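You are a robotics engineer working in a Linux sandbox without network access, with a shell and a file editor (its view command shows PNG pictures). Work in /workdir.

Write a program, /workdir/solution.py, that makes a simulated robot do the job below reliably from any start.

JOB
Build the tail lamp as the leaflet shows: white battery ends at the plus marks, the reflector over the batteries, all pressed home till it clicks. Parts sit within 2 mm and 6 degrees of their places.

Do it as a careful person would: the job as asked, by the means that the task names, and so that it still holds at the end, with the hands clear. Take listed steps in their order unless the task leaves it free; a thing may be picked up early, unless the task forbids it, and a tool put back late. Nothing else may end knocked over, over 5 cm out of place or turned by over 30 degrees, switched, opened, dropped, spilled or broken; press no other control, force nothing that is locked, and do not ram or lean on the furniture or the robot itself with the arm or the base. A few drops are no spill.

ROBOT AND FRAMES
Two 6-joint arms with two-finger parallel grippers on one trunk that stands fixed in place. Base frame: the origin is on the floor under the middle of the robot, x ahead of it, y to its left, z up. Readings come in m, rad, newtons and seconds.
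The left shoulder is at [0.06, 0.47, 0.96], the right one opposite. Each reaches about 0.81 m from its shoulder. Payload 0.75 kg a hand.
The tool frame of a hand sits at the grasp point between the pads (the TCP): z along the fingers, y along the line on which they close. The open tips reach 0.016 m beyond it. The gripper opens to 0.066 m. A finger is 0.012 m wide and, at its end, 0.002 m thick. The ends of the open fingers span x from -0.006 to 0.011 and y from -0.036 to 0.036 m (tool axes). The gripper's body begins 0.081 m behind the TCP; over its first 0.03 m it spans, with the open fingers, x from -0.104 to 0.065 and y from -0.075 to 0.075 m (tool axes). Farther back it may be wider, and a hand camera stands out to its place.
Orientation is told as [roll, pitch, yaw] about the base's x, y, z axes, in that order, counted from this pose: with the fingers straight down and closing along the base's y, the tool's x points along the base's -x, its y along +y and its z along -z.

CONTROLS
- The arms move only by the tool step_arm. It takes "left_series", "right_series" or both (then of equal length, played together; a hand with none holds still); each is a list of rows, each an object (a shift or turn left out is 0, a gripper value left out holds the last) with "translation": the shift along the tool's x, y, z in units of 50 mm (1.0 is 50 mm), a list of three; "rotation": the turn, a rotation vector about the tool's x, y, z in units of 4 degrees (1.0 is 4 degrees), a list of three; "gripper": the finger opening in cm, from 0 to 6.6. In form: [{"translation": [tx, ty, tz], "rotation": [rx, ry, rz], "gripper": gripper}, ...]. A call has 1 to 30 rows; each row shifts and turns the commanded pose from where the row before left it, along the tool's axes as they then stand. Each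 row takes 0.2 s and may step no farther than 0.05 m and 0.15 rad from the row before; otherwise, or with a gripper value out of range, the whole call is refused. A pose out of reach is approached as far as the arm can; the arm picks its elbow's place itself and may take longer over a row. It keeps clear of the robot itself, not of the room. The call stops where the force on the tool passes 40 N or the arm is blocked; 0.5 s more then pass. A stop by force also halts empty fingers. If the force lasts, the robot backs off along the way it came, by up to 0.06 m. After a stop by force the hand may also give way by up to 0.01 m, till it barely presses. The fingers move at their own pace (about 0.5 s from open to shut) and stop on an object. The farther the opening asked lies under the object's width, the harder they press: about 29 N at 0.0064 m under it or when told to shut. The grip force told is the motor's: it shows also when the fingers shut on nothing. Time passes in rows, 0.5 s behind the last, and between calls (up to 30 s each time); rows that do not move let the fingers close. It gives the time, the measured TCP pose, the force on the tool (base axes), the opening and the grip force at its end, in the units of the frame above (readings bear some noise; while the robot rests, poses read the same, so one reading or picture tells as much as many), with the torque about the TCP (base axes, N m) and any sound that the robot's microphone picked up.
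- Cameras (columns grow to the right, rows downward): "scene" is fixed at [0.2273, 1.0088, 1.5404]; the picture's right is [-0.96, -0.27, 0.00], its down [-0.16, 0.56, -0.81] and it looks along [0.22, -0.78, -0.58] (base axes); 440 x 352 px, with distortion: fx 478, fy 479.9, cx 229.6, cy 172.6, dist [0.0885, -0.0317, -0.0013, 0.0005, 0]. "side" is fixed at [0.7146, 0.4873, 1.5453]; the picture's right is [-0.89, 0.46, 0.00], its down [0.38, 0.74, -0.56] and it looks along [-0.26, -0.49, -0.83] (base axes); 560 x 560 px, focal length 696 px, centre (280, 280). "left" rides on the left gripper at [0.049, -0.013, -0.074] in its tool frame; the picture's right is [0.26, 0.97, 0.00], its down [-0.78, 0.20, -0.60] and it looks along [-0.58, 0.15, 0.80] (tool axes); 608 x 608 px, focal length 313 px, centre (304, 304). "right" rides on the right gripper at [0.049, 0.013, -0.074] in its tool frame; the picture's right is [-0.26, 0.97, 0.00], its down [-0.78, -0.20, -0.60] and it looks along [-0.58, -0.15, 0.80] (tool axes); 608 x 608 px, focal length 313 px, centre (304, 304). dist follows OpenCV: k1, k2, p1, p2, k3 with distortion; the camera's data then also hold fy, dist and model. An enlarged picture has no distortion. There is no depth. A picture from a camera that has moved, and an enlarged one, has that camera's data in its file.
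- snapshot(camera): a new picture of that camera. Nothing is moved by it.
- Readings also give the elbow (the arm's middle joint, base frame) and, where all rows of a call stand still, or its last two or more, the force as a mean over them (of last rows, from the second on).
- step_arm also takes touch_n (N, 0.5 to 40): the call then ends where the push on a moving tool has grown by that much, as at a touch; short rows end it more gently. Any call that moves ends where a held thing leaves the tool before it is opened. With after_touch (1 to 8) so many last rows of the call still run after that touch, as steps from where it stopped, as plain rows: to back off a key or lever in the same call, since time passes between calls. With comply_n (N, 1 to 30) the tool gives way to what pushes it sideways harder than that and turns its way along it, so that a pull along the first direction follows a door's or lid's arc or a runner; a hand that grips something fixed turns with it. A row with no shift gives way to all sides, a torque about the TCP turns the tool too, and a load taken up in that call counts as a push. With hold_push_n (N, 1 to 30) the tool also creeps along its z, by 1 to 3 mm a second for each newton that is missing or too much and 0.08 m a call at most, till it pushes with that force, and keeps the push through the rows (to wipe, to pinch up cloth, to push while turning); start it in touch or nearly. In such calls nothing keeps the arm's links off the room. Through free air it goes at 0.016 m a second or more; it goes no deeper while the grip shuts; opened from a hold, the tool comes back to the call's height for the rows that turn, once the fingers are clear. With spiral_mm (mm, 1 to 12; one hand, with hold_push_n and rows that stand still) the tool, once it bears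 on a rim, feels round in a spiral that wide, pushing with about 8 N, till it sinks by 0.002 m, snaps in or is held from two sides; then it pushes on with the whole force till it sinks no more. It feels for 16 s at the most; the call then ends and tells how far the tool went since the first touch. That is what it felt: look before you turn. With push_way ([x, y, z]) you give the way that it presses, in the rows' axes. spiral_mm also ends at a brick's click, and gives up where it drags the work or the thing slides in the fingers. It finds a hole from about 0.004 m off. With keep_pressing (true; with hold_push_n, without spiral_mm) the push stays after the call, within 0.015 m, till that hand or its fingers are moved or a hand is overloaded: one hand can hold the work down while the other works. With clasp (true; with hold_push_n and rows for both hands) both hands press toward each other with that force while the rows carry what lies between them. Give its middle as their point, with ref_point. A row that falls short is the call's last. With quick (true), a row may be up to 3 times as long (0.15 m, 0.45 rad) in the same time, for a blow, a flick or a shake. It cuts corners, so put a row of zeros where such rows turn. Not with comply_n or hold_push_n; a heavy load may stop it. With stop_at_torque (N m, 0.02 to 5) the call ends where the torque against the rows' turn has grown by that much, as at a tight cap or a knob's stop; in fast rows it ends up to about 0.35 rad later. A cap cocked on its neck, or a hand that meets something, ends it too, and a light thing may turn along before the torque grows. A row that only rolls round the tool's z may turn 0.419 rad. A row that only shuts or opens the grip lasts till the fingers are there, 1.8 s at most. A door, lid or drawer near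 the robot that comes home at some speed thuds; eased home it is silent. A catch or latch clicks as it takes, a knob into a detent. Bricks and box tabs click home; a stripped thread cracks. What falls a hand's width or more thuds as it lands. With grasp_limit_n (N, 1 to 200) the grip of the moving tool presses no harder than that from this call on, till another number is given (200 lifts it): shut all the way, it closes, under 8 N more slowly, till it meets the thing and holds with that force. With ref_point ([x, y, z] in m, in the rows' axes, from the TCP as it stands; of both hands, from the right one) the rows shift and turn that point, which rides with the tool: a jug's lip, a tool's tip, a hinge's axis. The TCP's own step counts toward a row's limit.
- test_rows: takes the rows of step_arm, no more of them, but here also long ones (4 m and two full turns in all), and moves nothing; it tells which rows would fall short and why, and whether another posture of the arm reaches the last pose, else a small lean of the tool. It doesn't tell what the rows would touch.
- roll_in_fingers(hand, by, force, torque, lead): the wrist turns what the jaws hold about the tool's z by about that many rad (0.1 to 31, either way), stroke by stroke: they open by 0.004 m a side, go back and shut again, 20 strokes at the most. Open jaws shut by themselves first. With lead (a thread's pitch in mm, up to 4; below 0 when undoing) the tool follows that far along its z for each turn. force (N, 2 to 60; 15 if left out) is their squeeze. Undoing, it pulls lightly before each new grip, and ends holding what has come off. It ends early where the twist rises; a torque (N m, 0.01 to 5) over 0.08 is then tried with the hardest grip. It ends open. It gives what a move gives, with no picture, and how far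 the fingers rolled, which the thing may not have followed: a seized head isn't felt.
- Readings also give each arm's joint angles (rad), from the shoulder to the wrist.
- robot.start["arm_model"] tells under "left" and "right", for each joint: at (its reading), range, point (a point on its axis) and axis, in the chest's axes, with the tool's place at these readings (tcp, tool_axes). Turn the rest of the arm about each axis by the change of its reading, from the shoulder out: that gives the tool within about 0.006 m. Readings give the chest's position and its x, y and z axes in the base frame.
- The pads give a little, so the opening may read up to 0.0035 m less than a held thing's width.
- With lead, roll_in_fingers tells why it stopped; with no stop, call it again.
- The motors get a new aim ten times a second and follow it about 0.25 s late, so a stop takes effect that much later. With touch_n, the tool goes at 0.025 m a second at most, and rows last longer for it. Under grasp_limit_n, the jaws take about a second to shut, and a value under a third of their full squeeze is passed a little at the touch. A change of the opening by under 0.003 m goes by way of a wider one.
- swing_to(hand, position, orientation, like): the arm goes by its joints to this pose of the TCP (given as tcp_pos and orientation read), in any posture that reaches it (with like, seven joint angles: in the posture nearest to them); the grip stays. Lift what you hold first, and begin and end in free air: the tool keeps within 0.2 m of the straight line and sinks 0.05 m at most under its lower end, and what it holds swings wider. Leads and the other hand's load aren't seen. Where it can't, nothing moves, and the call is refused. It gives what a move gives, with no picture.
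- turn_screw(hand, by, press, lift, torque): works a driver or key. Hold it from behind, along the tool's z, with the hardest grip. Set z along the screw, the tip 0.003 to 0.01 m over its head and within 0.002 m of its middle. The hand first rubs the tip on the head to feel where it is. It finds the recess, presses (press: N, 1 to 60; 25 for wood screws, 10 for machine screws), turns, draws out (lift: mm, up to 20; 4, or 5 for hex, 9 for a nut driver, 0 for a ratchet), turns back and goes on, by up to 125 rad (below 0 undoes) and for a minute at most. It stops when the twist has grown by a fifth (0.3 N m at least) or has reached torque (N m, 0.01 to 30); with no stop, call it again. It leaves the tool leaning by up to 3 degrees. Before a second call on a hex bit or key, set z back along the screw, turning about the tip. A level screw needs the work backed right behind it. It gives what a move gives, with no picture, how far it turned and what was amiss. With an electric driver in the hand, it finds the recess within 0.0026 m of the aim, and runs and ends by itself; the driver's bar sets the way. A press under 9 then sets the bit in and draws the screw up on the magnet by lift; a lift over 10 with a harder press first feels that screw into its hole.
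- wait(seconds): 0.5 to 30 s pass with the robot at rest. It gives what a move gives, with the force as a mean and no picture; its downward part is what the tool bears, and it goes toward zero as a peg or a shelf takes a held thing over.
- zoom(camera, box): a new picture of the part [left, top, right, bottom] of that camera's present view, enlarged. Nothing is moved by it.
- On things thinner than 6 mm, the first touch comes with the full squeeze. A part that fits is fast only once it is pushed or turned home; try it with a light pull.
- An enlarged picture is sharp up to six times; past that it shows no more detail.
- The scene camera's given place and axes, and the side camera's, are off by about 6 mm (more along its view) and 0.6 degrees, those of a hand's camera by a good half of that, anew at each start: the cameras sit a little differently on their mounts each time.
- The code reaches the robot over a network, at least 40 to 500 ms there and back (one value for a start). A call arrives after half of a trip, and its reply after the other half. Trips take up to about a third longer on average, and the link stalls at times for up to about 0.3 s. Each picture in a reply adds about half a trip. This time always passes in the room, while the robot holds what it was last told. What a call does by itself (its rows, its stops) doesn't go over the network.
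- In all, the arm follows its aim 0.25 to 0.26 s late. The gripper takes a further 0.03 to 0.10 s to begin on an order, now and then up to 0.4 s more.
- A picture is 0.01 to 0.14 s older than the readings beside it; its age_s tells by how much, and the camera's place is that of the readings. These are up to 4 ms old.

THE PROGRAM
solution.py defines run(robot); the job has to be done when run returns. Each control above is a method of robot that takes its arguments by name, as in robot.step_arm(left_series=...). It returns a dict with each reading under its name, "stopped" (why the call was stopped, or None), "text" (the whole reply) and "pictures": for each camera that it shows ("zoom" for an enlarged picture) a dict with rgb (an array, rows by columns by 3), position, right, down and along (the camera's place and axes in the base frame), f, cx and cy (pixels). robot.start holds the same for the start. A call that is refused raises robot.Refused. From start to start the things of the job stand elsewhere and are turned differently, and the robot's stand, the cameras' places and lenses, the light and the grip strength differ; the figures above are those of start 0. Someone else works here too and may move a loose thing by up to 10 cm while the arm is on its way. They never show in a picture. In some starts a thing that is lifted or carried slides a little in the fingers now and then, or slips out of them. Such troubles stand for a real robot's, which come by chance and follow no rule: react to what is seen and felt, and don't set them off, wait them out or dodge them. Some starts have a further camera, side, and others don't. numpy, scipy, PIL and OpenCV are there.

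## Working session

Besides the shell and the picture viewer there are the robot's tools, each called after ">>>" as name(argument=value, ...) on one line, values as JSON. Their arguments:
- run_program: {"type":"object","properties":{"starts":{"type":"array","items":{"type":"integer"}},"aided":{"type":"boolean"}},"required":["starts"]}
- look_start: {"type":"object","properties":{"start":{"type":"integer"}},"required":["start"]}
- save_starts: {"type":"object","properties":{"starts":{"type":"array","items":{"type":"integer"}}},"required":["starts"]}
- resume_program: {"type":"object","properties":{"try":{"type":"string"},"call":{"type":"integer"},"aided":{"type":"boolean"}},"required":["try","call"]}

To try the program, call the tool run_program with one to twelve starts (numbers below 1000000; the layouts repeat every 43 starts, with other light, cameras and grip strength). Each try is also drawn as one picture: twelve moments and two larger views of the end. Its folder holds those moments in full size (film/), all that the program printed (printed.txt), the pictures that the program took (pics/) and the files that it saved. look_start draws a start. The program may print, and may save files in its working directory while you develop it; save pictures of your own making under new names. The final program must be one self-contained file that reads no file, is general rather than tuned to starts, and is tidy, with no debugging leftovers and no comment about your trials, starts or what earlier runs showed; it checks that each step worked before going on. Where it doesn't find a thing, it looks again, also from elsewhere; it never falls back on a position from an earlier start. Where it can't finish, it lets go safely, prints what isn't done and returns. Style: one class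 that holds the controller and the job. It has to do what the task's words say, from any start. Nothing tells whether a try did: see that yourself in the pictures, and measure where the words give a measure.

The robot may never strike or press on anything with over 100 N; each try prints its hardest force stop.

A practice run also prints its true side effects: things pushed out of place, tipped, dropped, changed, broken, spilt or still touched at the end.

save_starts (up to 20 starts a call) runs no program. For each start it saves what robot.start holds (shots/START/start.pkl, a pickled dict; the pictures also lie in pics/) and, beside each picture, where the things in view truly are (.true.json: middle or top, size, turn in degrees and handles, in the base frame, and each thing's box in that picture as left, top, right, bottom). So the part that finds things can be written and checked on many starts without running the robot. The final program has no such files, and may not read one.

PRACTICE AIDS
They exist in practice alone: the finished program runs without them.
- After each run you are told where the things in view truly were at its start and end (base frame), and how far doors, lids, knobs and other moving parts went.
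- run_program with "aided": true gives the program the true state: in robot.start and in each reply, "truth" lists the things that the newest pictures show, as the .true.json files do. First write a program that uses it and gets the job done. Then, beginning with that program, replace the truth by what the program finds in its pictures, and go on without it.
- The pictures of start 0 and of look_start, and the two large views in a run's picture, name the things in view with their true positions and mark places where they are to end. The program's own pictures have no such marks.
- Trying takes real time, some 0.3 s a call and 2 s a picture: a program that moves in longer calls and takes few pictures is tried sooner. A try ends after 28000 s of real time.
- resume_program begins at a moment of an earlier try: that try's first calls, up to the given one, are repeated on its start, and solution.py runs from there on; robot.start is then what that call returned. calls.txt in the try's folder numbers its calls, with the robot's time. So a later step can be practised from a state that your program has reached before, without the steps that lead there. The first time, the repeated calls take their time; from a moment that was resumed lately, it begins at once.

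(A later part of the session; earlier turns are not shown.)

```bash
cd /workdir; cat src/geom.py src/shapes.py src/fit.py
```

```text
from types import SimpleNamespace

import cv2
import numpy as np
from scipy import fft
from scipy.spatial import ConvexHull
from scipy.spatial.transform import Rotation

MM = 1e-3
DEG = np.pi / 180
UP = np.array([0.0, 0.0, 1.0])


# ---------------------------------------------------------------- poses

def pose(x=0.0, y=0.0, z=0.0, yaw=0.0, pitch=0.0, roll=0.0):
    T = np.eye(4)
    T[:3, :3] = Rotation.from_euler("xyz", [roll, pitch, yaw]).as_matrix()
    T[:3, 3] = x, y, z
    return T


def shift(x=0.0, y=0.0, z=0.0):
    """A shift given in mm."""
    return pose(x * MM, y * MM, z * MM)


def frame(axes, origin):
    T = np.eye(4)
    T[:3, :3] = Rotation.from_matrix(axes).as_matrix()
    T[:3, 3] = origin
    return T


def inv(T):
    S = np.eye(4)
    S[:3, :3] = T[:3, :3].T
    S[:3, 3] = -T[:3, :3].T @ T[:3, 3]
    return S


def carry(T, points):
    return np.asarray(points) @ T[:3, :3].T + T[:3, 3]


def twist(T):
    """The shift and the rotation vector of a pose."""
    return np.r_[T[:3, 3], Rotation.from_matrix(T[:3, :3]).as_rotvec()]


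def untwist(v):
    T = np.eye(4)
    T[:3, :3] = Rotation.from_rotvec(v[3:]).as_matrix()
    T[:3, 3] = v[:3]
    return T


def yaw_of(T):
    return np.arctan2(T[1, 0], T[0, 0])


def wrap(angle):
    return (angle + np.pi) % (2 * np.pi) - np.pi


def unit(v):
    return v / np.maximum(np.linalg.norm(v, axis=-1, keepdims=True), 1e-12)
from geom import *

# ---------------------------------------------------------------- shapes (given in mm)

def outline(half_x, half_y, radius=0.0, x=0.0, y=0.0):
    """A rectangle with rounded corners, counter-clockwise."""
    points = []
    for k, (sx, sy) in enumerate([(1, 1), (-1, 1), (-1, -1), (1, -1)]):
        for a in (k + np.linspace(0, 1, 4 if radius else 1)) * np.pi / 2:
            points.append([x + sx * (half_x - radius) + radius * np.cos(a),
                           y + sy * (half_y - radius) + radius * np.sin(a)])
    return np.array(points)


def disc(radius, x=0.0, y=0.0, count=20):
    a = np.arange(count) * 2 * np.pi / count
    radius = radius / np.cos(np.pi / count)
    return np.c_[x + radius * np.cos(a), y + radius * np.sin(a)]


def pieces(length, spacing):
    return max(1, int(round(length / spacing)))


def line(a, b, spacing=1.5):
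    """Edge samples, as rows of point and direction."""
    a, b = np.asarray(a, float), np.asarray(b, float)
    n = pieces(np.linalg.norm(b - a), spacing)
    points = a + np.outer((np.arange(n) + 0.5) / n, b - a)
    return np.c_[points * MM, np.tile(unit(b - a), (n, 1))]


def loop(polygon, z, spacing=1.5):
    corners = np.c_[polygon, np.full(len(polygon), z)]
    return np.vstack([line(a, b, spacing) for a, b in zip(corners, np.roll(corners, -1, 0))])


def posts(polygon, z0, z1):
    return np.vstack([line([x, y, z0], [x, y, z1]) for x, y in polygon])


def prism(polygon, z0, z1):
    """A convex solid, as rows of outward normal and offset."""
    along = unit(np.roll(polygon, -1, 0) - polygon)
    normals = np.c_[along[:, 1], -along[:, 0], np.zeros(len(polygon))]
    sides = np.c_[normals, (normals[:, :2] * polygon).sum(1) * MM]
    return np.vstack([sides, [0, 0, 1, z1 * MM], [0, 0, -1, -z0 * MM]])


def hull(points):
    planes = ConvexHull(np.array(points) * MM).equations
    return np.unique(np.round(planes * [1, 1, 1, -1], 6), axis=0)


def fence(outer, inner, z0, z1, x=0.0):
    """The four solids of a rectangular wall."""
    (ox, oy), (ix, iy) = outer, inner
    return ([prism(outline((ox - ix) / 2, iy, x=x + s * (ox + ix) / 2), z0, z1) for s in (1, -1)]
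            + [prism(outline(ix, (oy - iy) / 2, x=x, y=s * (oy + iy) / 2), z0, z1) for s in (1, -1)])


def rod(a, b, radius):
    """A cylinder, whose outline depends on the point of view."""
    edge = line(a, b, 1.0)
    return np.c_[edge, np.full(len(edge), radius * MM)]


def shape(edges, solids, rods=()):
    return SimpleNamespace(edges=np.vstack(edges), solids=list(solids),
                           rods=np.vstack(rods) if len(rods) else np.zeros((0, 7)))


def moved(form, T):
    def lines(rows):
        return np.c_[carry(T, rows[:, :3]), rows[:, 3:6] @ T[:3, :3].T, rows[:, 6:]]

    def planes(rows):
        normals = rows[:, :3] @ T[:3, :3].T
        return np.c_[normals, rows[:, 3] + normals @ T[:3, 3]]

    return SimpleNamespace(edges=lines(form.edges), rods=lines(form.rods),
                           solids=[planes(s) for s in form.solids])


def joined(forms):
    return shape([f.edges for f in forms], [s for f in forms for s in f.solids],
                 [f.rods for f in forms])


def hidden(points, eye, solids, margin=0.0):
    """Which points have a solid between them and the eye."""
    out = np.zeros(len(points), bool)
    rays = points - eye
    reach = 1 - 0.5 * MM / np.linalg.norm(rays, axis=1)
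    for solid in solids:
        slope = rays @ solid[:, :3].T
        slope[np.abs(slope) < 1e-12] = 1e-12
        t = (solid[:, 3] + margin - solid[:, :3] @ eye) / slope
        enter = np.where(slope < 0, t, 0).max(1)
        leave = np.where(slope > 0, t, np.inf).min(1)
        out |= enter < np.minimum(leave, reach)
    return out
from shapes import *

# ---------------------------------------------------------------- fitting shapes to pictures

def view_of(picture):
    """A picture with its lens and its colour gradients."""
    rgb = picture["rgb"]
    soft = cv2.GaussianBlur(np.sqrt(rgb.astype(np.float32) / 255 + 0.02), (0, 0), 0.9)
    return SimpleNamespace(
        rgb=rgb, f=picture["f"], centre=np.array([picture["cx"], picture["cy"]]) - 0.5,
        size=np.array(rgb.shape[1::-1]),
        read=frame(np.c_[picture["right"], picture["down"], picture["along"]], picture["position"]),
        gx=cv2.Sobel(soft, cv2.CV_32F, 1, 0, scale=1 / 8), gy=cv2.Sobel(soft, cv2.CV_32F, 0, 1, scale=1 / 8))


def project(view, points):
    return view.f * points[..., :2] / np.maximum(points[..., 2:], 1e-3) + view.centre


def lookup(image, pixels):
    pixels = np.ascontiguousarray(pixels, np.float32)
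    return cv2.remap(image, pixels, None, cv2.INTER_LINEAR, borderMode=cv2.BORDER_REPLICATE)


def visible_edges(view, form, T, covers=()):
    """The edge samples of a shape at T (camera frame) that the view shows."""
    eye = inv(T)[:3, 3]
    rows = [form.edges]
    if len(form.rods):
        middle, axis, radius = form.rods[:, :3], form.rods[:, 3:6], form.rods[:, 6:]
        out = eye - middle
        out -= axis * (out * axis).sum(1, keepdims=True)
        sine = np.minimum(radius / np.linalg.norm(out, axis=1, keepdims=True), 1)
        for side in (1, -1):
            way = unit(out) * sine + side * np.cross(axis, unit(out)) * np.sqrt(1 - sine ** 2)
            rows.append(np.c_[middle + radius * way, axis])
    rows = np.vstack(rows)
    seen = carry(T, rows[:, :3])
    pixels = project(view, seen)
    keep = (seen[:, 2] > 0.02) & (pixels > 4).all(1) & (pixels < view.size - 5).all(1)
    keep &= np.abs((unit(rows[:, :3] - eye) * rows[:, 3:]).sum(1)) < 0.95
    keep[keep] = ~hidden(seen[keep], np.zeros(3), covers, 0.7 * MM)
    keep[keep] = ~hidden(rows[keep, :3], eye, form.solids, -0.12 * MM)
    return rows[keep], keep


def edge_geometry(view, rows, T):
    """Each sample's pixel, its normal, and how a twist of the shape moves it along that."""
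    seen = carry(T, rows[:, :3])
    pixels = project(view, seen)
    along = unit(project(view, seen + 1e-4 * rows[:, 3:] @ T[:3, :3].T) - pixels)
    normals = np.c_[along[:, 1], -along[:, 0]]
    pull = np.c_[normals, -(normals * seen[:, :2]).sum(1) / seen[:, 2]] * view.f / seen[:, 2:]
    pull = pull @ T[:3, :3]
    return pixels, normals, np.c_[pull, np.cross(rows[:, :3], pull)]


def edge_peaks(view, pixels, normals, reach, count=5):
    """Offsets and strengths of the picture's edges along each normal."""
    steps = np.arange(-reach - 1, reach + 2)
    across = pixels[:, None] + steps[:, None] * normals[:, None]
    along = np.c_[-normals[:, 1], normals[:, 0]][:, None]
    gx = sum(lookup(view.gx, across + s * along) for s in (-1.5, 0, 1.5)) / 3
    gy = sum(lookup(view.gy, across + s * along) for s in (-1.5, 0, 1.5)) / 3
    nx, ny = normals[:, None, None, 0], normals[:, None, None, 1]
    power = np.linalg.norm(gx * nx + gy * ny, axis=2)
    skew = np.linalg.norm(gy * nx - gx * ny, axis=2)
    left, middle, right = power[:, :-2], power[:, 1:-1], power[:, 2:]
    clean = np.maximum(middle - 1.5 * skew[:, 1:-1], 0)
    strength = np.where((middle > left) & (middle >= right), clean ** 2 / (clean + 0.006) / (clean + 0.02), 0)
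    offset = steps[1:-1] + 0.5 * (left - right) / np.minimum(left - 2 * middle + right, -1e-9)
    best = np.argsort(-strength, axis=1)[:, :count]
    return np.take_along_axis(offset, best, 1), np.take_along_axis(strength, best, 1)


def doubt(across, up, tilt, yaw):
    """Standard deviations of a pose in its own axes, from mm and degrees."""
    return np.array([across * MM, across * MM, up * MM, tilt * DEG, tilt * DEG, yaw * DEG])


def fit_shape(view, form, guess, spread, covers=(), reach=12, start=None):
    """Move a shape from its guessed pose (camera frame) onto the picture's edges."""
    T = (guess if start is None else start).copy()
    prior = np.diag(1 / spread ** 2)
    result = SimpleNamespace(T=T, score=0.0, count=0, weight=np.zeros((6, 6)))
    for stage, span in enumerate([reach, max(reach // 2, 4), 4]):
        rows, _ = visible_edges(view, form, T, covers)
        if len(rows) < 15:
            return result
        pixels, normals, moves = edge_geometry(view, rows, T)
        offset, strength = edge_peaks(view, pixels, normals, span)
        away = twist(inv(guess) @ T)
        step = np.zeros(6)
        widths = np.geomspace(span / 3.5, max(span / 8, 0.6), 7)
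        if stage == 0:
            grid = np.arange(-span, span + 1, 1.5)
            shifts = np.stack(np.meshgrid(grid, grid), -1).reshape(-1, 2)
            bins = np.arange(-2 * span, 2 * span + 1)
            table = (strength[:, :, None] * np.exp(-0.5 * ((offset[:, :, None] - bins) / 1.5) ** 2)).max(1)
            index = np.rint(shifts @ normals.T).astype(int) + 2 * span
            votes = table[np.arange(len(rows)), index].sum(1) * (1 - 0.1 * (shifts ** 2).sum(1) / span ** 2)
            wanted = normals @ shifts[votes.argmax()]
            step = np.linalg.solve(0.05 * moves.T @ moves + prior, 0.05 * moves.T @ wanted)
        for width in widths:
            miss = offset - (moves @ step)[:, None]
            weight = strength * np.exp(-0.5 * (miss / width) ** 2)
            weight /= weight.sum(1, keepdims=True) + 0.25
            trust = 0.15 / width ** 2
            normal = trust * (moves * weight.sum(1)[:, None]).T @ moves + prior
            step = np.linalg.solve(normal, trust * moves.T @ (weight * offset).sum(1) - prior @ away)
        T = T @ untwist(step)
    miss = offset - (moves @ step)[:, None]
    return SimpleNamespace(T=T, score=(strength * np.exp(-0.5 * miss ** 2)).max(1).mean(), count=len(rows),
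                           weight=normal - prior)


def merit(fit):
    return fit.score * np.sqrt(fit.count)


def best_fit(view, form, guess, spread, covers=(), tries=1):
    """The best of several fits that begin at different poses round the guess."""
    scale = view.f / max(guess[2, 3], 0.05)
    reach = int(np.clip(2 * spread[:3].max() * scale, 8, 40))
    scatter = np.random.default_rng(0).normal(size=(tries, 6)) * 0.6
    scatter[0] = 0
    fits = [fit_shape(view, form, guess, spread, covers, reach, guess @ untwist(s * spread)) for s in scatter]
    fits = sorted(fits, key=merit)[-2:]
    return max((fit_shape(view, form, guess, spread, covers, 8, f.T) for f in fits), key=merit)
```

```bash
cd /workdir; cat src/parts.py src/find.py src/calib.py src/plan.py
```

```text
from arms import *

# ---------------------------------------------------------------- the lamp's parts and the fingers

def base_shape():
    plate, wall, well = outline(58, 29, 4.8), outline(54, 25, 2), outline(51.5, 22.5)
    edges = [loop(plate, 0), loop(plate, 4.9), loop(wall, 4.9), loop(wall, 10.9), loop(well, 10.9), loop(well, 5)]
    solids, rods = [prism(plate, 0, 4.9)] + fence((54, 25), (51.5, 22.5), 0, 10.9), []
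    for y in (13, -13):
        rail = outline(16.9, 3, x=29.1, y=y)
        edges += [loop(rail, 11.9), loop(rail, 5), loop(disc(0.85, 16, y, 8), 16.9)]
        solids.append(prism(rail, 0, 11.9))
        rods.append(rod([16, y, 12], [16, y, 15], 1.6))
        blocks = [(outline(0.76, 5, x=x, y=y), 17.8) for x in (-49.85, 3.81)]
        for x in (-41, -5):
            blocks += [(outline(2.8, 0.97, x=x, y=y + side * 8.58), 13.8) for side in (1, -1)]
            edges.append(loop(outline(2.8, 7.6, x=x, y=y), 6.5))
        for block, top in blocks:
            edges += [loop(block, top), posts(block, 5, top)]
            solids.append(prism(block, 0, top))
        edges += [loop(outline(1.11, 0.62, x=-34.87, y=y - 0.67), 5),
                  loop(outline(2.1, 0.4, x=-12.05, y=y), 5), loop(outline(0.4, 2.1, x=-12.05, y=y), 5)]
        edges += [line([x + side * 2.75, y - 2.7, 5], [x + side * 0.69, y + 2.9, 5], 1)
                  for x in (-26.74, -21.15) for side in (1, -1)]
    return shape(edges, solids, rods)


def battery_shape():
    rings = [loop(disc(7, count=32), z) for z in (-25, 9, 23.7)] + [loop(disc(2.5, count=12), 25)]
    upright = shape(rings, [prism(disc(6.95, count=16), -25, 23.7)], [rod([0, 0, -25], [0, 0, 23.7], 7)])
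    return moved(upright, pose(pitch=90 * DEG))


def circuit_shape():
    plate, chip = outline(19, 19, 1.5), outline(3.5, 5, x=-12.5)
    edges = [loop(plate, 0, 1), loop(plate, 1.6, 1), loop(chip, 1.6, 1), loop(chip, 3.3, 1)]
    edges += [loop(disc(r, -13, y, count), 1.6) for y in (13, -13) for r, count in ((2, 12), (3.42, 16))]
    leds = (-11.5, 0, 11.5)
    edges += [loop(disc(2.5, 6, y, 12), 1.6) for y in leds]
    solids = [prism(plate, 0, 1.6), prism(chip, 0, 3.3)] + [prism(disc(2.3, 6, y, 8), 0, 9.5) for y in leds]
    return shape(edges, solids, [rod([6, y, 1.6], [6, y, 7.5], 2.5) for y in leds])


def mirror_shape():
    block = outline(11, 18.5)
    holes = [loop(disc(5.15, 0, y, 24), 10) for y in (-11.5, 0, 11.5)]
    return shape([loop(block, 0, 1), loop(block, 10, 1), posts(block, 0, 10)] + holes, [prism(block, 0, 10)])


def seal_shape():
    rings = [loop(ring, z) for ring in (outline(58, 29, 5), outline(54.27, 25.27, 1.8)) for z in (0, 2)]
    return shape(rings, fence((58, 29), (54.27, 25.27), 0, 2))


def lens_shape():
    body, rims = outline(58, 29, 4.8), (outline(28.6, 24.6, 3, x=-26), outline(26.5, 22.5, 2, x=-26))
    edges = [loop(body, 0), loop(body, 24)] + [loop(rim, z) for rim in rims for z in (24, 26)]
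    return shape(edges, [prism(body, 0, 24)] + fence((28.6, 24.6), (26.5, 22.5), 24, 26, -26))


def reflector_shape():
    plate = outline(26, 22, 2)
    return shape([loop(plate, 0, 1), loop(plate, 7, 1)], [prism(plate, 0, 7)])


def fingers_shape(opening):
    """The two fingers in the tool frame, for an opening in m."""
    edges, solids = [], []
    for side in (1, -1):
        def at(x, z, out=0.0):
            return [x, side * (opening / MM / 2 + 0.1075 * (15 - z) + 0.019 * x + out), z]

        front, back, apex = at(9.38, 16.27), at(-0.48, 15.89), at(3.03, -1.28)
        edges += [line(front, back, 0.5), line(front, at(16.05, -20), 1), line(back, at(-22.5, -45), 1),
                  line(apex, at(6.48, -20), 1), line(apex, at(-12.86, -45), 1),
                  line(at(9.07, 16.27, 2.23), at(15.45, -15, 12.1), 1)]
        blade = [(9.4, 16.3, 2.2), (-0.5, 15.9, 2.2), (18, -30, 16), (-26, -55, 18), (18, -55, 18)]
        heel = [(18, -30, 16), (26, -41, 17), (26, -49, 18), (19, -56, 18), (19, -81, 18), (-20, -81, 18), (-26, -55, 18)]
        solids += [hull([at(x, z, out) for x, z, thick in part for out in (0, thick)]) for part in (blade, heel)]
    return shape(edges, solids)


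def kind(form, half, foot, top, paint, cell, likeness, sharpness, turnable=False):
    """A part's shape, half sizes and heights (mm); its patches of colour from above and the grid (mm) to seek them on;
    how well colours and edges must match a picture; and whether it fits turned end for end."""
    return SimpleNamespace(form=form, half=np.array(half, float), foot=foot, top=top, paint=paint, cell=cell * MM,
                           likeness=likeness, sharpness=sharpness, turnable=turnable)


BLACK, SILVER, WHITE, GROUND = (-0.7, -0.08, -0.1), (0.4, -0.08, -0.11), (0.45, -0.2, -0.3), (0, 0, 0)
GREEN, DARK_RED, RED, PINK = (-0.25, -0.7, 0.05), (-0.8, 0.9, -0.05), (-0.1, 1.0, -0.35), (0, 0.3, -0.2)
KINDS = {
    "base": kind(base_shape(), (58, 29), 0, 18, [(outline(58, 29, 5), BLACK)], 4, 0.55, 0.3),
    "battery": kind(battery_shape(), (25, 7), -7, 7,
                    [(outline(17, 7, x=-8), GREEN), (outline(8, 7, x=17), WHITE)], 2, 0.68, 0.28),
    "circuit board": kind(circuit_shape(), (19, 19), 0, 10,
                          [(outline(19, 19), GREEN)] + [(disc(3, 6, y), PINK) for y in (-11.5, 0, 11.5)]
                          + [(disc(3.4, -13, y), GROUND) for y in (-13, 13)], 2, 0.5, 0.33),
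    "mirror block": kind(mirror_shape(), (11, 18.5), 0, 10,
                         [(outline(11, 18.5), SILVER)] + [(disc(4.6, 0, y), BLACK) for y in (-11.5, 0, 11.5)],
                         2, 0.5, 0.4, True),
    "seal": kind(seal_shape(), (58, 29), 0, 2,
                 [(outline(58, 29, 5), WHITE), (outline(54.3, 25.3, 2), GROUND)], 2, 0.42, 0.4, True),
    "lens": kind(lens_shape(), (58, 29), 0, 26, [(outline(58, 29, 5), DARK_RED)], 4, 0.6, 0.35),
    "reflector": kind(reflector_shape(), (26, 22), 0, 7, [(outline(26, 22), RED)], 3, 0.65, 0.36, True),
}
# Parts that come on a board: their height over the table, the board's middle in their frame, and its half sizes (mm).
BOARDS = {"battery": (17, (0, 22.5), (36, 44)), "circuit board": (18, (33, 48), (62, 78)),
          "seal": (18, (0, -36), (62, 78)), "reflector": (18, (-30, 48), (62, 78))}


def corners(part_kind, margin=0.0):
    return np.array([[x, y, z] for x, y in outline(*part_kind.half + margin) for z in (part_kind.foot, part_kind.top)]) * MM


def with_part(lamp_kind, name, seat):
    """The lamp's kind once another part sits in it."""
    part_kind, form = KINDS[name], moved(KINDS[name].form, seat)
    if name in ("battery", "mirror block"):
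        form = shape([np.zeros((0, 6))], form.solids)
    paint = [(carry(seat, np.c_[polygon, np.zeros(len(polygon))] * MM)[:, :2] / MM, tint)
             for polygon, tint in part_kind.paint if name != "seal"]
    return SimpleNamespace(**{**vars(lamp_kind), "form": joined([lamp_kind.form, form]), "paint": lamp_kind.paint + paint,
                              "top": max(lamp_kind.top, seat[2, 3] / MM + part_kind.top), "likeness": 0.4})
from parts import *

# ---------------------------------------------------------------- finding parts by their colours

def tints_of(rgb):
    """Brightness, redness and yellowness, which exposure and colour cast only shift."""
    red, green, blue = np.moveaxis(np.log(rgb.astype(np.float32) + 12), -1, 0)
    return np.dstack([0.6 * (red + green + blue) / 3, red - green, green - blue])


def stencil(part_kind, yaw):
    """A part's tints from above, less their mean, and the window in which they count."""
    half, cell, fine = part_kind.half, part_kind.cell, 4
    radius = int((np.linalg.norm(half) + 9) * MM / cell)

    def fill(canvas, polygon, value):
        points = carry(pose(yaw=yaw), np.c_[polygon, np.zeros(len(polygon))])[:, :2] * MM / cell + radius
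        cv2.fillPoly(canvas, [np.rint((points + 0.5) * fine - 0.5).astype(np.int32)], value)

    size = 2 * radius + 1
    tints, window = np.zeros((size * fine, size * fine, 3), np.float32), np.zeros((size * fine, size * fine), np.float32)
    fill(window, outline(*half + 7, 6), 1)
    for polygon, tint in part_kind.paint:
        fill(tints, polygon, tuple(np.multiply(tint, [0.6, 1, 1])))
    if part_kind is KINDS["seal"]:
        fill(window, outline(*half - 10), 0)
    tints, window = (cv2.resize(a, (size, size), interpolation=cv2.INTER_AREA) for a in (tints, window))
    tints = cv2.GaussianBlur(tints, (0, 0), 0.6).transpose(2, 0, 1)
    window /= window.sum()
    tints -= (tints * window).sum((1, 2), keepdims=True)
    return np.vstack([tints * window / np.sqrt((tints ** 2 * window).sum()), window[None]])


def clear_of(view, covers):
    """Which pixels the given solids (camera frame) leave free."""
    grid = np.stack(np.meshgrid(*[np.arange(2, n, 4) for n in view.size]), -1)
    rays = np.c_[(grid.reshape(-1, 2) - view.centre) / view.f, np.ones(grid.size // 2)]
    free = ~hidden(rays, np.zeros(3), covers, 1.5 * MM)
    return cv2.resize(free.reshape(grid.shape[:2]).astype(np.float32), tuple(view.size.tolist()))


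def likely_places(view, camera, clear, part_kind, height, low, high, count):
    """The poses at which a part, lying at a height within a rectangle, looks most like the picture."""
    half, cell = part_kind.half, part_kind.cell
    rim = half.max() * MM
    xs, ys = (a - rim + cell * np.arange(fft.next_fast_len(int((b - a + 2 * rim) / cell) + 12, True))
              for a, b in zip(low, high))
    grid = np.stack(np.meshgrid(xs, ys, [height + (min(part_kind.top, 3) if part_kind.foot else 0.5 * part_kind.top + 2) * MM]), -1)[:, :, 0]
    pixels = project(view, carry(inv(camera), grid))
    blur = max(cell * view.f / (camera[2, 3] - height) / 3.5, 0.3)
    tints = lookup(cv2.GaussianBlur(tints_of(view.rgb), (0, 0), blur), pixels).transpose(2, 0, 1)
    shown = (lookup(clear, pixels) > 0.5) & (pixels >= 0).all(2) & (pixels < view.size).all(2)
    if not shown.any():
        return []
    tints = (tints - np.median(tints[:, shown], axis=1)[:, None, None]) * shown
    layers = fft.rfft2(np.vstack([tints, [(tints ** 2).sum(0), shown]]).astype(np.float32))
    best, best_yaw = np.zeros(shown.shape), np.zeros(shown.shape)
    for yaw in np.arange(0, 180 if part_kind.turnable else 360, 5 if part_kind is KINDS["seal"] else 15) * DEG:
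        pattern = stencil(part_kind, yaw)
        spectra = fft.rfft2(pattern, shown.shape).conj()
        sums = fft.irfft2(np.vstack([layers * spectra[3], [(layers[:3] * spectra[:3]).sum(0)]]), shown.shape)
        spread = np.maximum(sums[3] - (sums[:3] ** 2).sum(0), 0)
        score = np.roll(sums[5] / np.sqrt(spread + 0.002) * (sums[4] > 0.75), pattern.shape[1] // 2, (0, 1))
        best_yaw[score > best] = yaw
        best = np.maximum(best, score)
    best *= ((grid[..., :2] >= low) & (grid[..., :2] <= high)).all(2)
    places = []
    for _ in range(count):
        row, column = np.unravel_index(best.argmax(), best.shape)
        places.append((best[row, column], pose(xs[column], ys[row], height, best_yaw[row, column])))
        best[np.hypot(grid[..., 0] - xs[column], grid[..., 1] - ys[row]) < (half.min() + 15) * MM] = 0
    return places


def bare_table(looks, points):
    """Which of a grid of points on the table have its plain colour in some view (view, camera, covers)."""
    bare = np.zeros(points.shape[:2], bool)
    for view, camera, covers in looks:
        pixels = project(view, carry(inv(camera), points))
        shown = (lookup(clear_of(view, covers), pixels) > 0.9) & (pixels >= 0).all(2) & (pixels < view.size).all(2)
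        if shown.mean() > 0.2:
            tints = lookup(cv2.GaussianBlur(tints_of(view.rgb), (0, 0), 1.5), pixels)
            bare |= shown & (np.abs(tints - np.median(tints[shown], axis=0)) < [0.2, 0.07, 0.1]).all(2)
    return bare
from find import *

# ---------------------------------------------------------------- what the pictures tell of the arms

ERROR_SIZES = np.r_[np.full(6, 0.04), 1e-4, 0.04, 0.04, 1e-4, 0.04, 1e-4, doubt(1, 1, 0.3, 0.3)]
SIGHTING_NOISE = doubt(0.5, 0.5, 0.25, 0.25)


def true_tool(arm, q):
    """The tool's pose for read joint angles, and how the joints' and the mount's errors move it."""
    offset, sag, mount = np.split(arm.errors, 3)
    load = forward(arm.chain, q)[1][2]
    T, moves = forward(arm.chain, q + offset + sag * load)
    return T @ untwist(mount), np.c_[moves, moves * load, np.kron(np.eye(2), T[:3, :3])]


def read_joints(arm, goal):
    """The joint readings at which the tool truly has a pose, or None if there are none."""
    offset, sag, mount = np.split(arm.errors, 3)
    goal = goal @ inv(untwist(mount))
    q = inverse(arm.chain, goal)
    T, moves = forward(arm.chain, q)
    q = q + np.linalg.solve(moves.T @ moves + 1e-5 * np.eye(6), moves.T @ gap(goal, T))
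    reached = np.linalg.norm(gap(goal, T)[:3]) < 2 * MM
    q = q - offset - sag * forward(arm.chain, q - offset)[1][2]
    low, high = arm.chain.limits.T
    return q if np.all((q > low + 0.06) & (q < high - 0.06)) and q[2] > STRAIGHT_ELBOW and reached else None


def adjust(arms, sightings, table):
    """Fit the arms' errors and the poses of the sighted things to all sightings. Returns the table's height."""
    spots = list({id(s.spot): s.spot for s in sightings}.values())
    column = {id(spot): 37 + 6 * k for k, spot in enumerate(spots)}
    size = 37 + 6 * len(spots)
    for rounds in range(4):
        normal, pull = np.zeros((size, size)), np.zeros(size)

        def add(columns, slope, miss, weight):
            normal[np.ix_(columns, columns)] += slope.T @ weight @ slope
            pull[columns] -= slope.T @ weight @ miss

        for arm in arms:
            add(18 * arm.index + np.arange(18), np.eye(18), arm.errors, np.diag(ERROR_SIZES ** -2))
        add([36], np.eye(1), np.array([table - TABLE_GUESS]), np.eye(1) / (4 * MM) ** 2)
        for spot in spots:
            slope = np.c_[np.eye(6), -np.eye(6)[2]]
            miss = np.r_[0, 0, spot.pose[2, 3] - table - spot.height, spot.pose[2, 1], -spot.pose[2, 0], 0]
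            odd = np.sum((miss / spot.slack) ** 2) / 100 * (rounds > 1)
            add(np.r_[column[id(spot)] + np.arange(6), 36], slope, miss, np.diag(spot.slack ** -2) / (1 + odd ** 2))
        for s in sightings:
            tool, moves = true_tool(s.arm, s.q)
            seen = tool @ s.arm.eye @ s.T
            moves[:3] += np.cross(moves[3:].T, seen[:3, 3] - tool[:3, 3]).T
            miss = twist(inv(s.spot.pose) @ seen)
            weight = s.weight @ np.linalg.inv(np.eye(6) + SIGHTING_NOISE[:, None] ** 2 * s.weight)
            add(np.r_[18 * s.arm.index + np.arange(18), column[id(s.spot)] + np.arange(6)],
                np.c_[np.kron(np.eye(2), s.spot.pose[:3, :3].T) @ moves, -np.eye(6)],
                miss, weight / (1 + miss @ weight @ miss / 20))
        step = np.linalg.solve(normal, pull)
        for arm in arms:
            arm.errors = arm.errors + step[18 * arm.index:18 * arm.index + 18]
        for spot in spots:
            spot.pose = spot.pose @ untwist(step[column[id(spot)]:][:6])
        table += step[36]
    return table
from calib import *

# ---------------------------------------------------------------- grasps, steps and the choice among them

def grasp(x, z, yaw, lean, width, heel=0, cost=0.0, fits=True):
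    """A way to hold a part: the fingertips' place in its frame (mm), their angles (degrees) and the width held."""
    low, z = z * MM, z + 4 * abs(np.sin(lean * DEG))
    cost += 0.5 * (lean / (30 if lean > 0 else 20)) ** 2 + 0.3 * (x / 30) ** 2 + 0.1 * abs(heel)
    return SimpleNamespace(tool=pinch(x, 0, z, yaw * DEG, lean * DEG, heel * DEG), point=shift(x, 0, z),
                           low=low, width=width * MM, cost=cost, fits=fits)


def plain_grasps(z, widths, leans):
    return [grasp(0, z, yaw + end, lean, width) for yaw, width in widths for end in (0, 180) for lean in leans]


def grasps_of(name):
    leans = (-16, -8, 0, 8, 16, 24)
    ends = [(0, 1), (180, -1)]
    if name == "base":
        return ([grasp(way * x, 1.5, yaw, lean, 58) for yaw, way in ends for x in (0, 15, 30) for lean in (*leans, 32, 40)]
                + [grasp(52.75, 6, yaw, lean, 2.5, cost=0.8, fits=False) for yaw in (90, -90) for lean in (16, 24, 32, 40)])
    if name == "lens":
        return ([grasp(way * x, 14, yaw, lean, 58, fits=x < 30 and lean < 40)
                 for yaw, way in ends for x in (0, 18, 32) for lean in (*leans, 32, 40)])
    return {"battery": plain_grasps(-2, [(0, 14)], (*leans, 32)),
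            "circuit board": plain_grasps(-1, [(0, 38), (90, 38)], leans),
            "mirror block": plain_grasps(3.5, [(0, 37), (90, 22)], (*leans, 32, 40)),
            "seal": plain_grasps(-1.3, [(0, 58)], leans),
            "reflector": plain_grasps(4, [(0, 44), (90, 52)], leans)}[name]


def step(name, seat, entry, play, care, ring=False, clicks=True):
    """A step of the leaflet: the part's seat in the base, the height over it at which the part is guided, and its play
    (mm); what an awkward posture costs; whether the part goes round the wall; and whether it clicks."""
    return SimpleNamespace(name=name, seat=shift(*seat), entry=entry, play=play, care=care, ring=ring, clicks=clicks)


STEPS = [
    step("battery", (-22.6, 13, 13.5), 11.5, 0.6, 0.7),
    step("battery", (-22.6, -13, 13.5), 11.5, 0.6, 0.7),
    step("circuit board", (29, 0, 12), 5, 0.5, 1.0),
    step("mirror block", (35, 0, 13.6), 8.5, 0.6, 0.7, clicks=False),
    step("seal", (0, 0, 5), 6.1, 1.0, 1.2, ring=True, clicks=False),
    step("lens", (0, 0, 7.3), 3.6, 1.0, 1.2, ring=True),
    step("reflector", (-26, 0, 31.3), 2.2, 0.35, 1.5),
]
GRASPS = {name: grasps_of(name) for name in KINDS}
DEPTH_PLAY = {"base": 1.5, "battery": 1.5, "mirror block": 2, "lens": 3}  # mm that the fingertips may be too high or low
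MOVE_COSTS = {"base": 1.0, "lens": 0.8, "mirror block": 0.8, "reflector": 2.0, "circuit board": 6.0, "battery": 6.0, "seal": 6.0}


def strain(arm, tools, care=0.0):
    """How awkward poses of the tool are for an arm; endless where it can't take them. Care asks for a bent elbow."""
    cost = np.full(len(tools), np.inf)
    near = np.linalg.norm(wrist_of(arm.chain, tools), axis=1) < arm.chain.lengths.sum() - 5 * MM
    offset, sag, _ = np.split(arm.errors, 3)
    q = inverse(arm.chain, tools[near]) - offset - sag * [0, -0.55, -0.3, 0, 0, 0]
    low, high = arm.chain.limits.T
    room = np.minimum(q - low, high - q).min(1)
    straight = 12 * care * np.maximum(1.05 - q[:, 2], 0) ** 2 + 10 * np.maximum(0.75 - q[:, 2], 0) ** 2
    cramped = 100 * np.maximum(0.24 - room, 0) ** 2
    able = (room > 0.22) & (q[:, 2] > 0.58) if care else (room > 0.12) & (q[:, 2] > STRAIGHT_ELBOW + 0.1)
    cost[near] = np.where(able, straight + cramped + 0.3 * q[:, 3] ** 2 + 0.01 * q[:, 5] ** 2, np.inf)
    return cost


def clearance(points, obstacles):
    """How far points are, across the table, from the nearest of some rectangles (pose, half sizes in mm, top)."""
    least = np.full(points.shape[:-1], np.inf)
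    for T, half, _ in obstacles:
        beyond = np.abs(carry(inv(T), points)[..., :2]) - half * MM
        least = np.minimum(least, np.linalg.norm(np.maximum(beyond, 0), axis=-1) + np.minimum(beyond.max(-1), 0))
    return least


def has_room(name, places, ground, obstacles, margin):
    """At which poses a part lies on the known ground (points) and, with a margin (mm), clear of the obstacles."""
    half, bounds = KINDS[name].half * MM, ConvexHull(ground).equations
    axes, middles = places[:, :2, :2], places[:, :2, 3]
    feet = (axes @ outline(*half * 0.7).T).transpose(0, 2, 1) + middles[:, None]
    free = (feet @ bounds[:, :2].T + bounds[:, 2] < 0).all((1, 2))
    half = half + np.array(margin) * MM
    for T, other, _ in obstacles:
        between, overlap = middles - T[:2, 3], np.abs(T[:2, :2].T @ axes)
        free &= np.any(np.c_[np.abs(between @ T[:2, :2]) - overlap @ half - other * MM,
                             np.abs(between[:, None] @ axes)[:, 0] - other * MM @ overlap - half] > 0, axis=1)
    return free


def free_places(name, ground, obstacles, height):
    """Poses at which a part can lie on the table with room for the fingers."""
    long = KINDS[name].half.max() > 30
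    xs, ys = (np.arange(a, b, 15 * MM) for a, b in zip(ground.min(0), ground.max(0)))
    x, y, yaw = (a.ravel() for a in np.meshgrid(xs, ys, np.arange(0, 360, 20 if long else 45) * DEG))
    places = np.tile(pose(z=height - KINDS[name].foot * MM), (len(x), 1, 1))
    places[:, :3, :3] = Rotation.from_rotvec(np.outer(yaw, UP)).as_matrix()
    places[:, 0, 3], places[:, 1, 3] = x, y
    return places[has_room(name, places, ground, obstacles, (9 if long else 16, 16))]


def holding_costs(arms, grasps, places, care=0.0):
    """For each arm and grasp (rows), the cost of holding a part at each place."""
    return np.array([strain(arm, places @ g.tool, care) + g.cost / 2 for arm in arms for g in grasps])


def hand_points(opening):
    """Points of the fingers and of the gripper's body that come lowest, in the tool frame."""
    fingers = [(x, side * (opening / MM / 2 + out), z) for side in (1, -1)
               for x, out, z in ((0, 3, 16), (9, 3, 16), (-5, 8, 3), (12, 8, 3), (-10, 13, -10), (14, 13, -10))]
    body = [(x, y, -81) for x in (-104, 65) for y in (-75, 0, 75)]
    return np.array(fingers + body) * MM


def crowding(held, place, obstacles):
    """A cost for open fingers or a hand that would come down on a neighbouring thing."""
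    points = carry(place @ held.tool, hand_points(min(held.width + 14 * MM, WIDE_OPEN)))
    depths = [np.minimum(2 * MM - clearance(points, [thing]), thing[2] + 2 * MM - points[:, 2]).max() for thing in obstacles]
    return 0.8 * max([0, *depths]) / MM
```

```bash
cd /workdir; grep -n -E "MOVE|home|Trouble|stopped|sight" runs/023_start14/printed.txt | awk -F: '$1>0' | grep -A25 -E "MOVE lens" | cut -c1-220 | head -60; echo; grep -n -E "MOVE|home|Trouble|stopped|sight" runs/023_start15/printed.txt | grep -A20 -E "MOVE mirror" | cut -c1-220 | head -50
```

```text
179: 242 MOVE lens left x0 yaw0 lean-0 heel0 w58 from (324 28 738.2 96°) to None clock 534.6
180: 244   sight base far True 0.49/1639[-0.2  0.3  0.2  0.6  0.1 -0.2] 0.49/1639[ 1.5 -2.3  0.2  0.8 -0.4 -3.7] (397 341 738.9 161°)
181: 246   sight lens far False 0.05/636[-10.9   1.4   3.1   0.2   0.3  -1.2] 0.00/675[-1.9  0.8  0.7 -0.  -0.   0.5] (324 28 738.4 96°)
182: 248   sight lens far False 0.01/674[-6.6 -5.5  2.1  0.2  0.1  0.8] 0.00/625[ 2.4 -1.3 -0.1 -0.   0.4  2.9] (324 28 738.4 96°)
183:Trouble: the lens is not where it was.
193: 273 MOVE lens left x0 yaw0 lean8 heel0 w58 from (228 58 738.2 109°) to None clock 595.0
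194: 276   sight base far True 0.47/1671[-0.2 -0.   0.1  0.2  0.2  0.1] 0.47/1671[ 1.6 -2.6  0.1  0.5 -0.  -3.6] (397 341 738.9 161°)
195: 278   sight lens far True 0.57/615[ 2.  -0.9  0.5  0.1  0.  -0.1] 0.57/615[1.4 0.4 0.5 0.4 0.1 3.9] (228 60 738.6 109°)
196: 289    home False 10 [-27.8  -3.8 -44.   -2.5  13.6  -2.5] q3 1.69
197: 290   sight lens near True 0.57/706[ 0.1 -0.   0.3  0.   0.  -0. ] (228 60 738.9 109°)
198: 300    home False 10 [-59.9 -11.9 -81.   -4.9  29.    0.7] q3 1.55
201:Trouble: the fingers didn't get round the lens.
204: 306 MOVE lens left x0 yaw0 lean-8 heel0 w58 from (228 60 738.9 109°) to None clock 698.7
205: 308   sight base far True 0.52/955[ 1.  -1.3  1.3 -0.7 -0.  -0.2] 0.04/1561[-6.3  0.5 -4.6 -0.3  0.5 -2.2] (397 341 739.0 161°)
206: 310   sight lens far True 0.65/674[ 0.8 -0.4 -0.6 -0.2 -0.1 -0.2] 0.65/674[ 0.1  0.9 -0.6  0.1  0.1  3.7] (228 61 738.6 109°)
207: 322    home False 11 [ -97.3  -29.6 -165.4  -14.5   47.6   -5.3] q3 1.21
208: 323   sight lens near True 0.64/666[-0.  -0.2  0.6 -0.3  0.1 -0.1] (229 61 739.1 109°)
209: 333    home False 10 [-119.5  -40.3 -188.4  -18.3   49.9  -10.7] q3 1.34
210:Trouble: the fingers didn't get round the lens.
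213: 340 MOVE lens left x18 yaw0 lean-0 heel0 w58 from (229 61 739.1 109°) to None clock 739.6
214: 342   sight base far True 0.53/1645[-0.  -0.5 -0.2  0.2 -0.1  0. ] 0.53/1645[ 5.5 -2.1 -0.2  0.5 -0.2 -3.8] (397 342 738.9 161°)
215: 344   sight lens far True 0.56/676[-0.4 -0.3  0.3 -0.1  0.2  0. ] 0.56/676[  1.2   4.6   0.3   0.2   0.4 -11.2] (229 61 739.2 109°)
216: 355    home False 10 [-110.5   22.  -172.7  -19.3   45.2   22.2] q3 1.42
217: 356   sight lens near True 0.54/754[ 0.2 -0.3  0.3 -0.4 -0.2 -0.1] (229 61 739.5 109°)
218: 366    home False 10 [-110.2    0.4 -137.2  -13.9   41.5    8. ] q3 1.53
220:Trouble: the fingers didn't get round the lens.
223: 372 MOVE lens left x0 yaw0 lean16 heel0 w58 from (229 61 739.5 109°) to None clock 847.1
224: 375   sight base far False 0.00/0[-5.6 -0.5 -1.9 -0.5 -0.4 -0.5] (397 342 739.0 161°)
225: 378   sight base far True 0.54/1210[-0.6  0.5 -0.5 -0.1  0.2 -0. ] 0.43/1218[ 8.1 -0.3 -1.  -0.2 -2.1 -3.1] (397 341 738.7 161°)
226: 380   sight lens far True 0.68/699[-13.5  -2.1   6.9  -0.2   1.1  -0.1] 0.68/699[-0.4  2.8  7.  -0.3  1.4  3.6] (235 49 746.1 109°)
227: 395    home False 13 [-198.   -36.9 -350.2    1.6   29.1   -4.2] q3 1.52
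228: 396   sight lens near True 0.27/754[ 1.7  1.5 -5.5  0.4 -0.  -0.1] 0.59/754[-2.3 -1.3 -7.3  0.2  0.3  3.6] (230 60 738.7 109°)
229: 406    home False 10 [-162.2  -14.3 -332.4    2.5   23.3   -4. ] q3 1.55
231:Trouble: the fingers didn't get round the lens.
234: 416 MOVE lens left x18 yaw0 lean8 heel0 w58 from (230 60 738.7 109°) to None clock 1007.1
235: 419   sight base far True 0.17/1779[ 5.4  9.  -2.5 -1.7  1.   0.9] 0.54/1857[-0.3 -0.9 -5.2  1.2 -1.4 -4.7] (389 327 736.0 160°)
236: 422   sight lens far False 0.27/670[-1.3 -1.7 -0.5  0.4  0.3  0.1] 0.23/663[ 7.5  4.7 -6.8  0.6  1.4  3.1] (230 59 739.3 109°)
237: 425   sight lens far False 0.04/42[ 0.5 -0.5 -0.   0.   0.  -0.1] 0.00/22[ 0.  -0.  -0.  -0.  -0.   0.1] (230 59 739.3 109°)
238:Trouble: the lens is not where it was.
246: 453 MOVE lens left x18 yaw0 lean-8 heel0 w58 from (230 61 739.0 109°) to None clock 1085.2
247: 456   sight base far True 0.15/1466[-4.6 -7.9  1.8 -1.7  0.7  0.9] 0.45/1518[-0.7 -1.5  1.   0.2  0.  -3.7] (398 341 738.7 161°)
248: 458   sight lens far True 0.54/450[-0.4  1.1  0.3 -0.2  0.4  0. ] 0.05/588[-8.1  1.6  4.5  0.4 -0.5  1.1] (229 60 739.2 109°)
249: 474    home False 15 [ -76.6  341.6 -173.2   20.1  -21.5   11.5] q3 1.64
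250: 475   sight lens near False 0.00/0[-2.1 -0.2 -0.7 -0.3 -0.2 -0.2] (229 60 739.2 109°)
251:Trouble: the lens can't be made out from close by.
254: 478 MOVE lens left x18 yaw0 lean16 heel0 w58 from (229 60 739.2 109°) to None clock 1200.6
255: 480   sight base far True 0.50/1470[-0.6 -0.   0.2  0.9  0.1  0. ] 0.38/1518[-0.1 -1.2 -0.1  1.3 -1.  -3.7] (399 341 738.9 161°)
256: 482   sight lens far True 0.59/711[-0.5 -0.9  0.5  0.1  0.5  0.1] 0.59/711[ 7.6  2.1  0.5 -0.   0.5  4.1] (230 60 739.2 109°)
257: 495    home False 12 [ -33.5  -15.5 -180.8   -0.8  -11.9    5.6] q3 2.12
258: 496   sight lens near True 0.61/623[-0.1 -0.  -0.6  0.1 -0.3  0. ] (230 60 738.7 109°)
259: 506    home False 10 [ -80.6  -22.4 -203.5   -1.   -11.8    7.3] q3 2.21
262:Trouble: the fingers didn't get round the lens.
265: 515 MOVE lens left x0 yaw0 lean-16 heel0 w58 from (230 60 738.7 109°) to None clock 1377.4
266: 517   sight base far True 0.53/1507[ 0.5  0.3  0.1  0.1 -0.2 -0. ] 0.53/1508[ 1.2  1.4  0.1  0.5 -0.2 -3.7] (398 341 738.6 161°)
267: 519   sight lens far True 0.55/611[ 0.1  0.9 -0.5 -0.   0.3 -0.2] 0.55/611[ 8.1  4.  -0.5  0.   0.4  3.8] (229 60 738.3 109°)
268: 538    home False 18 [-405.3  379.9 -498.1   21.4  -30.8  -20.8] q3 0.23
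269: 539   sight lens near False 0.00/0[-2.1 -0.2 -0.7 -0.3 -0.2 -0.2] (229 60 738.3 109°)
270:Trouble: the lens can't be made out from close by.
273: 542 MOVE lens left x0 yaw0 lean24 heel0 w58 from (229 60 738.3 109°) to None clock 1455.5
274: 545   sight base far False 0.00/0[-5.6 -0.5 -1.9 -0.5 -0.4 -0.5] 0.07/163[-0.8 -0.9  0.5  0.1 -0.2 -0.3] (398 341 738.5 161°)

103: 142 MOVE mirror block left x0 yaw180 lean8 heel0 w37 from (209 145 738.5 -122°) to None clock 284.7
104: 144   sight base far True 0.59/990[ 0.1  0.7  0.7  0.1  0.  -0.2] 0.59/990[-6.5 -2.   0.7  0.3 -0.2  8.7] (294 -7 739.2 -96°)
105: 146   sight mirror block far True 0.72/228[ 0.4 -1.1 -1.  -0.4 -1.8  0.1] 0.71/249[-0.   0.6 -0.8  0.7 -2.1 -1.2] (208 145 737.6 -121°)
106: 160    home False 13 [-127.1 -253.8 -166.5   -5.4    9.3  -21. ] q3 0.53
107: 161   sight mirror block near False 0.00/0[-2.1 -0.2 -0.7 -0.3 -0.2 -0.2] (208 145 737.6 -121°)
108:Trouble: the mirror block can't be made out from close by.
111: 164 MOVE mirror block left x0 yaw90 lean-0 heel0 w22 from (208 145 737.6 59°) to None clock 357.2
112: 166   sight base far True 0.55/1374[ 0.4 -0.1 -0.3  0.3 -0.1 -0. ] 0.56/1374[ 1.4 -1.1 -0.3  0.4 -0.1 -6.4] (295 -7 738.6 -96°)
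113: 169   sight mirror block far True 0.85/133[ 1.   1.3  0.1  0.  -4.  -0.2] 0.50/191[-0.4 -1.   0.3  0.  -2.3 -1.5] (208 147 737.7 59°)
114: 180    home False 10 [ 178.4  -47.1 -253.8  -16.2    7.8 -129.8] q3 1.29
115: 181   sight mirror block near False 0.37/241[-0.6  0.1  0.   0.3  0.8 -0.2] 0.39/241[-2.   0.4  1.1  0.1 -0.3 -1.6] (208 147 737.7 59°)
116:Trouble: the mirror block can't be made out from close by.
119: 184 MOVE mirror block left x0 yaw-90 lean-0 heel0 w22 from (208 147 737.7 -121°) to None clock 426.6
120: 187   sight base far True 0.57/1439[-0.4 -0.8  0.1 -0.3  0.1  0. ] 0.57/1441[ 0.5 -1.8  0.1 -0.2  0.  -6.3] (294 -6 738.9 -96°)
121: 189   sight mirror block far False 0.31/263[ 0.7  0.   0.6 -0.3 -1.   0. ] 0.31/263[ 1.5 -0.3  0.8 -0.1  0.3 -1.4] (208 147 737.7 -121°)
122: 191   sight mirror block far True 0.61/249[ 0.6 -0.2  0.5 -0.3 -1.   0. ] 0.61/249[ 1.3 -0.4  0.5  0.2  0.8 -1.4] (207 146 738.2 -121°)
123: 202    home False 10 [-20.5 -42.2 -87.5   6.5  -5.9 -13.4] q3 1.67
124: 203   sight mirror block near True 0.81/230[-1.  -0.6  0.5 -0.2 -0.  -0.2] (207 147 738.8 -122°)
126: 214    home False 10 [-16.  -23.6 -69.1   1.2  -2.7  -3.9] q3 1.87
129:Trouble: the fingers didn't get round the mirror block.
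132: 219 MOVE mirror block left x0 yaw-90 lean8 heel0 w22 from (207 147 738.8 -122°) to None clock 554.5
133: 221   sight base far True 0.51/700[ 3.5  2.3  4.7 -0.1 -1.2 -0.2] 0.08/1046[ 2.1  1.3  1.5 -0.4  0.9 -0.6] (295 -11 743.1 -97°)
134: 224   sight mirror block far False 0.00/0[-5.6 -0.5 -1.9 -0.5 -0.4 -0.5] 0.00/0[ 1.9  0.2 -1.3 -0.8 -0.4  0.8] (207 146 738.4 -122°)
135: 226   sight mirror block far False 0.00/0[-5.6 -0.5 -1.9 -0.5 -0.4 -0.5] (207 146 738.4 -122°)
136:Trouble: the mirror block is not where it was.
143: 246 MOVE mirror block left x0 yaw0 lean-0 heel0 w37 from (208 145 738.9 59°) to None clock 600.2
144: 250   sight base far True 0.51/1270[-0.5 -0.5 -0.4  0.1  0.2  0. ] 0.23/1279[ 0.5 -0.1 -0.2 -2.3 -0.2 -4.2] (294 -7 738.7 -96°)
145: 253   sight mirror block far False 0.12/237[-0.4  1.3 -0.3  0.   0.   0.1] 0.12/270[-6.4  0.  -2.  -0.  -0.1  0.2] (208 145 739.1 59°)
146: 256   sight mirror block far False 0.10/270[-0.7  1.3 -0.3 -0.   0.   0.2] 0.11/267[-6.9 -0.  -2.2 -0.1 -0.2  0.2] (208 145 739.1 59°)
147:Trouble: the mirror block is not where it was.
157:      [call 301 heard None stopped stopped in row 8 (left hand): the force on the tool passed its limit at 40 N (the readings are from after the stop); the commanded pose is now the measured one ]
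159:Trouble: the left arm was stopped on its way.
167: 324 MOVE mirror block left x0 yaw180 lean-0 heel0 w37 from (207 145 738.9 -122°) to None clock 727.9
168: 328   sight base far False 0.04/1347[-13.3  -1.2  -3.8  -0.6   0.7  -1. ] 0.09/1446[-2.7  0.4  4.2 -1.1 -0.1  3.4] (294 -8 739.0 -96°)
169: 330   sight base far False 0.04/1310[-11.3  -0.6  -1.    0.1   0.5  -0.4] 0.08/1478[ 5.8  0.9  4.8  0.6 -0.   1. ] (294 -8 739.0 -96°)
170:Trouble: the base is not where it was.
178: 354 MOVE mirror block right x0 yaw0 lean24 heel0 w37 from (207 145 738.9 -122°) to None clock 801.0
179: 356   sight base far True 0.51/1493[ 0.2  1.8  1.2  0.6 -0.1 -0.4] 0.51/1493[5.1 2.1 1.2 0.5 0.  4.1] (273 -103 740.3 -101°)
180: 358   sight mirror block far True 0.54/140[-1.4 -0.1 -0.8  0.1  0.1  0.1] 0.18/180[-4.8 -1.9  4.7 -0.8 -1.  -0.6] (208 147 738.5 -121°)
181: 371    home False 12 [ -97.  -358.9    4.4    6.7   19.9  -68.4] q3 0.71
182: 372   sight mirror block near True 0.45/195[ 0.4 -0.8  2.4 -0.1  0.  -0.1] (207 147 739.4 -122°)
184: 383    home False 10 [-165.2 -207.3  -14.1    8.    13.   -46.2] q3 1.73
186:Trouble: the fingers didn't get round the mirror block.
189: 392 MOVE mirror block left x0 yaw180 lean32 heel0 w37 from (207 147 739.4 58°) to None clock 949.6
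190: 397   sight base far False 0.19/1129[ 2.7 -4.5 -1.4  0.   0.  -0.3] 0.19/1293[ 0.9  2.2 -4.   2.8 -0.8 -4.6] (272 -102 740.1 -101°)
191: 400   sight base far False 0.20/747[ 1.8 -4.  -0.9  0.4  0.1  0.6] 0.10/884[ 2.7 -4.2 -0.5  1.2  0.5 -1. ] (272 -102 740.1 -101°)
192:Trouble: the base is not where it was.
200: 427 MOVE mirror block left x0 yaw90 lean8 heel0 w22 from (207 147 739.4 58°) to (201 -9 739.6 0°) clock 1021.5
201: 432   sight mirror block far True 0.63/241[ 0.4  1.5 -0.1  0.1  0.2  0.3] 0.63/241[ 0.7 -0.1 -0.1 -0.1  0.1 -1.3] (206 148 739.3 59°)
202: 443    home False 10 [-260.7   55.4  -82.3   83.5   77.8 -108.5] q3 1.42
```

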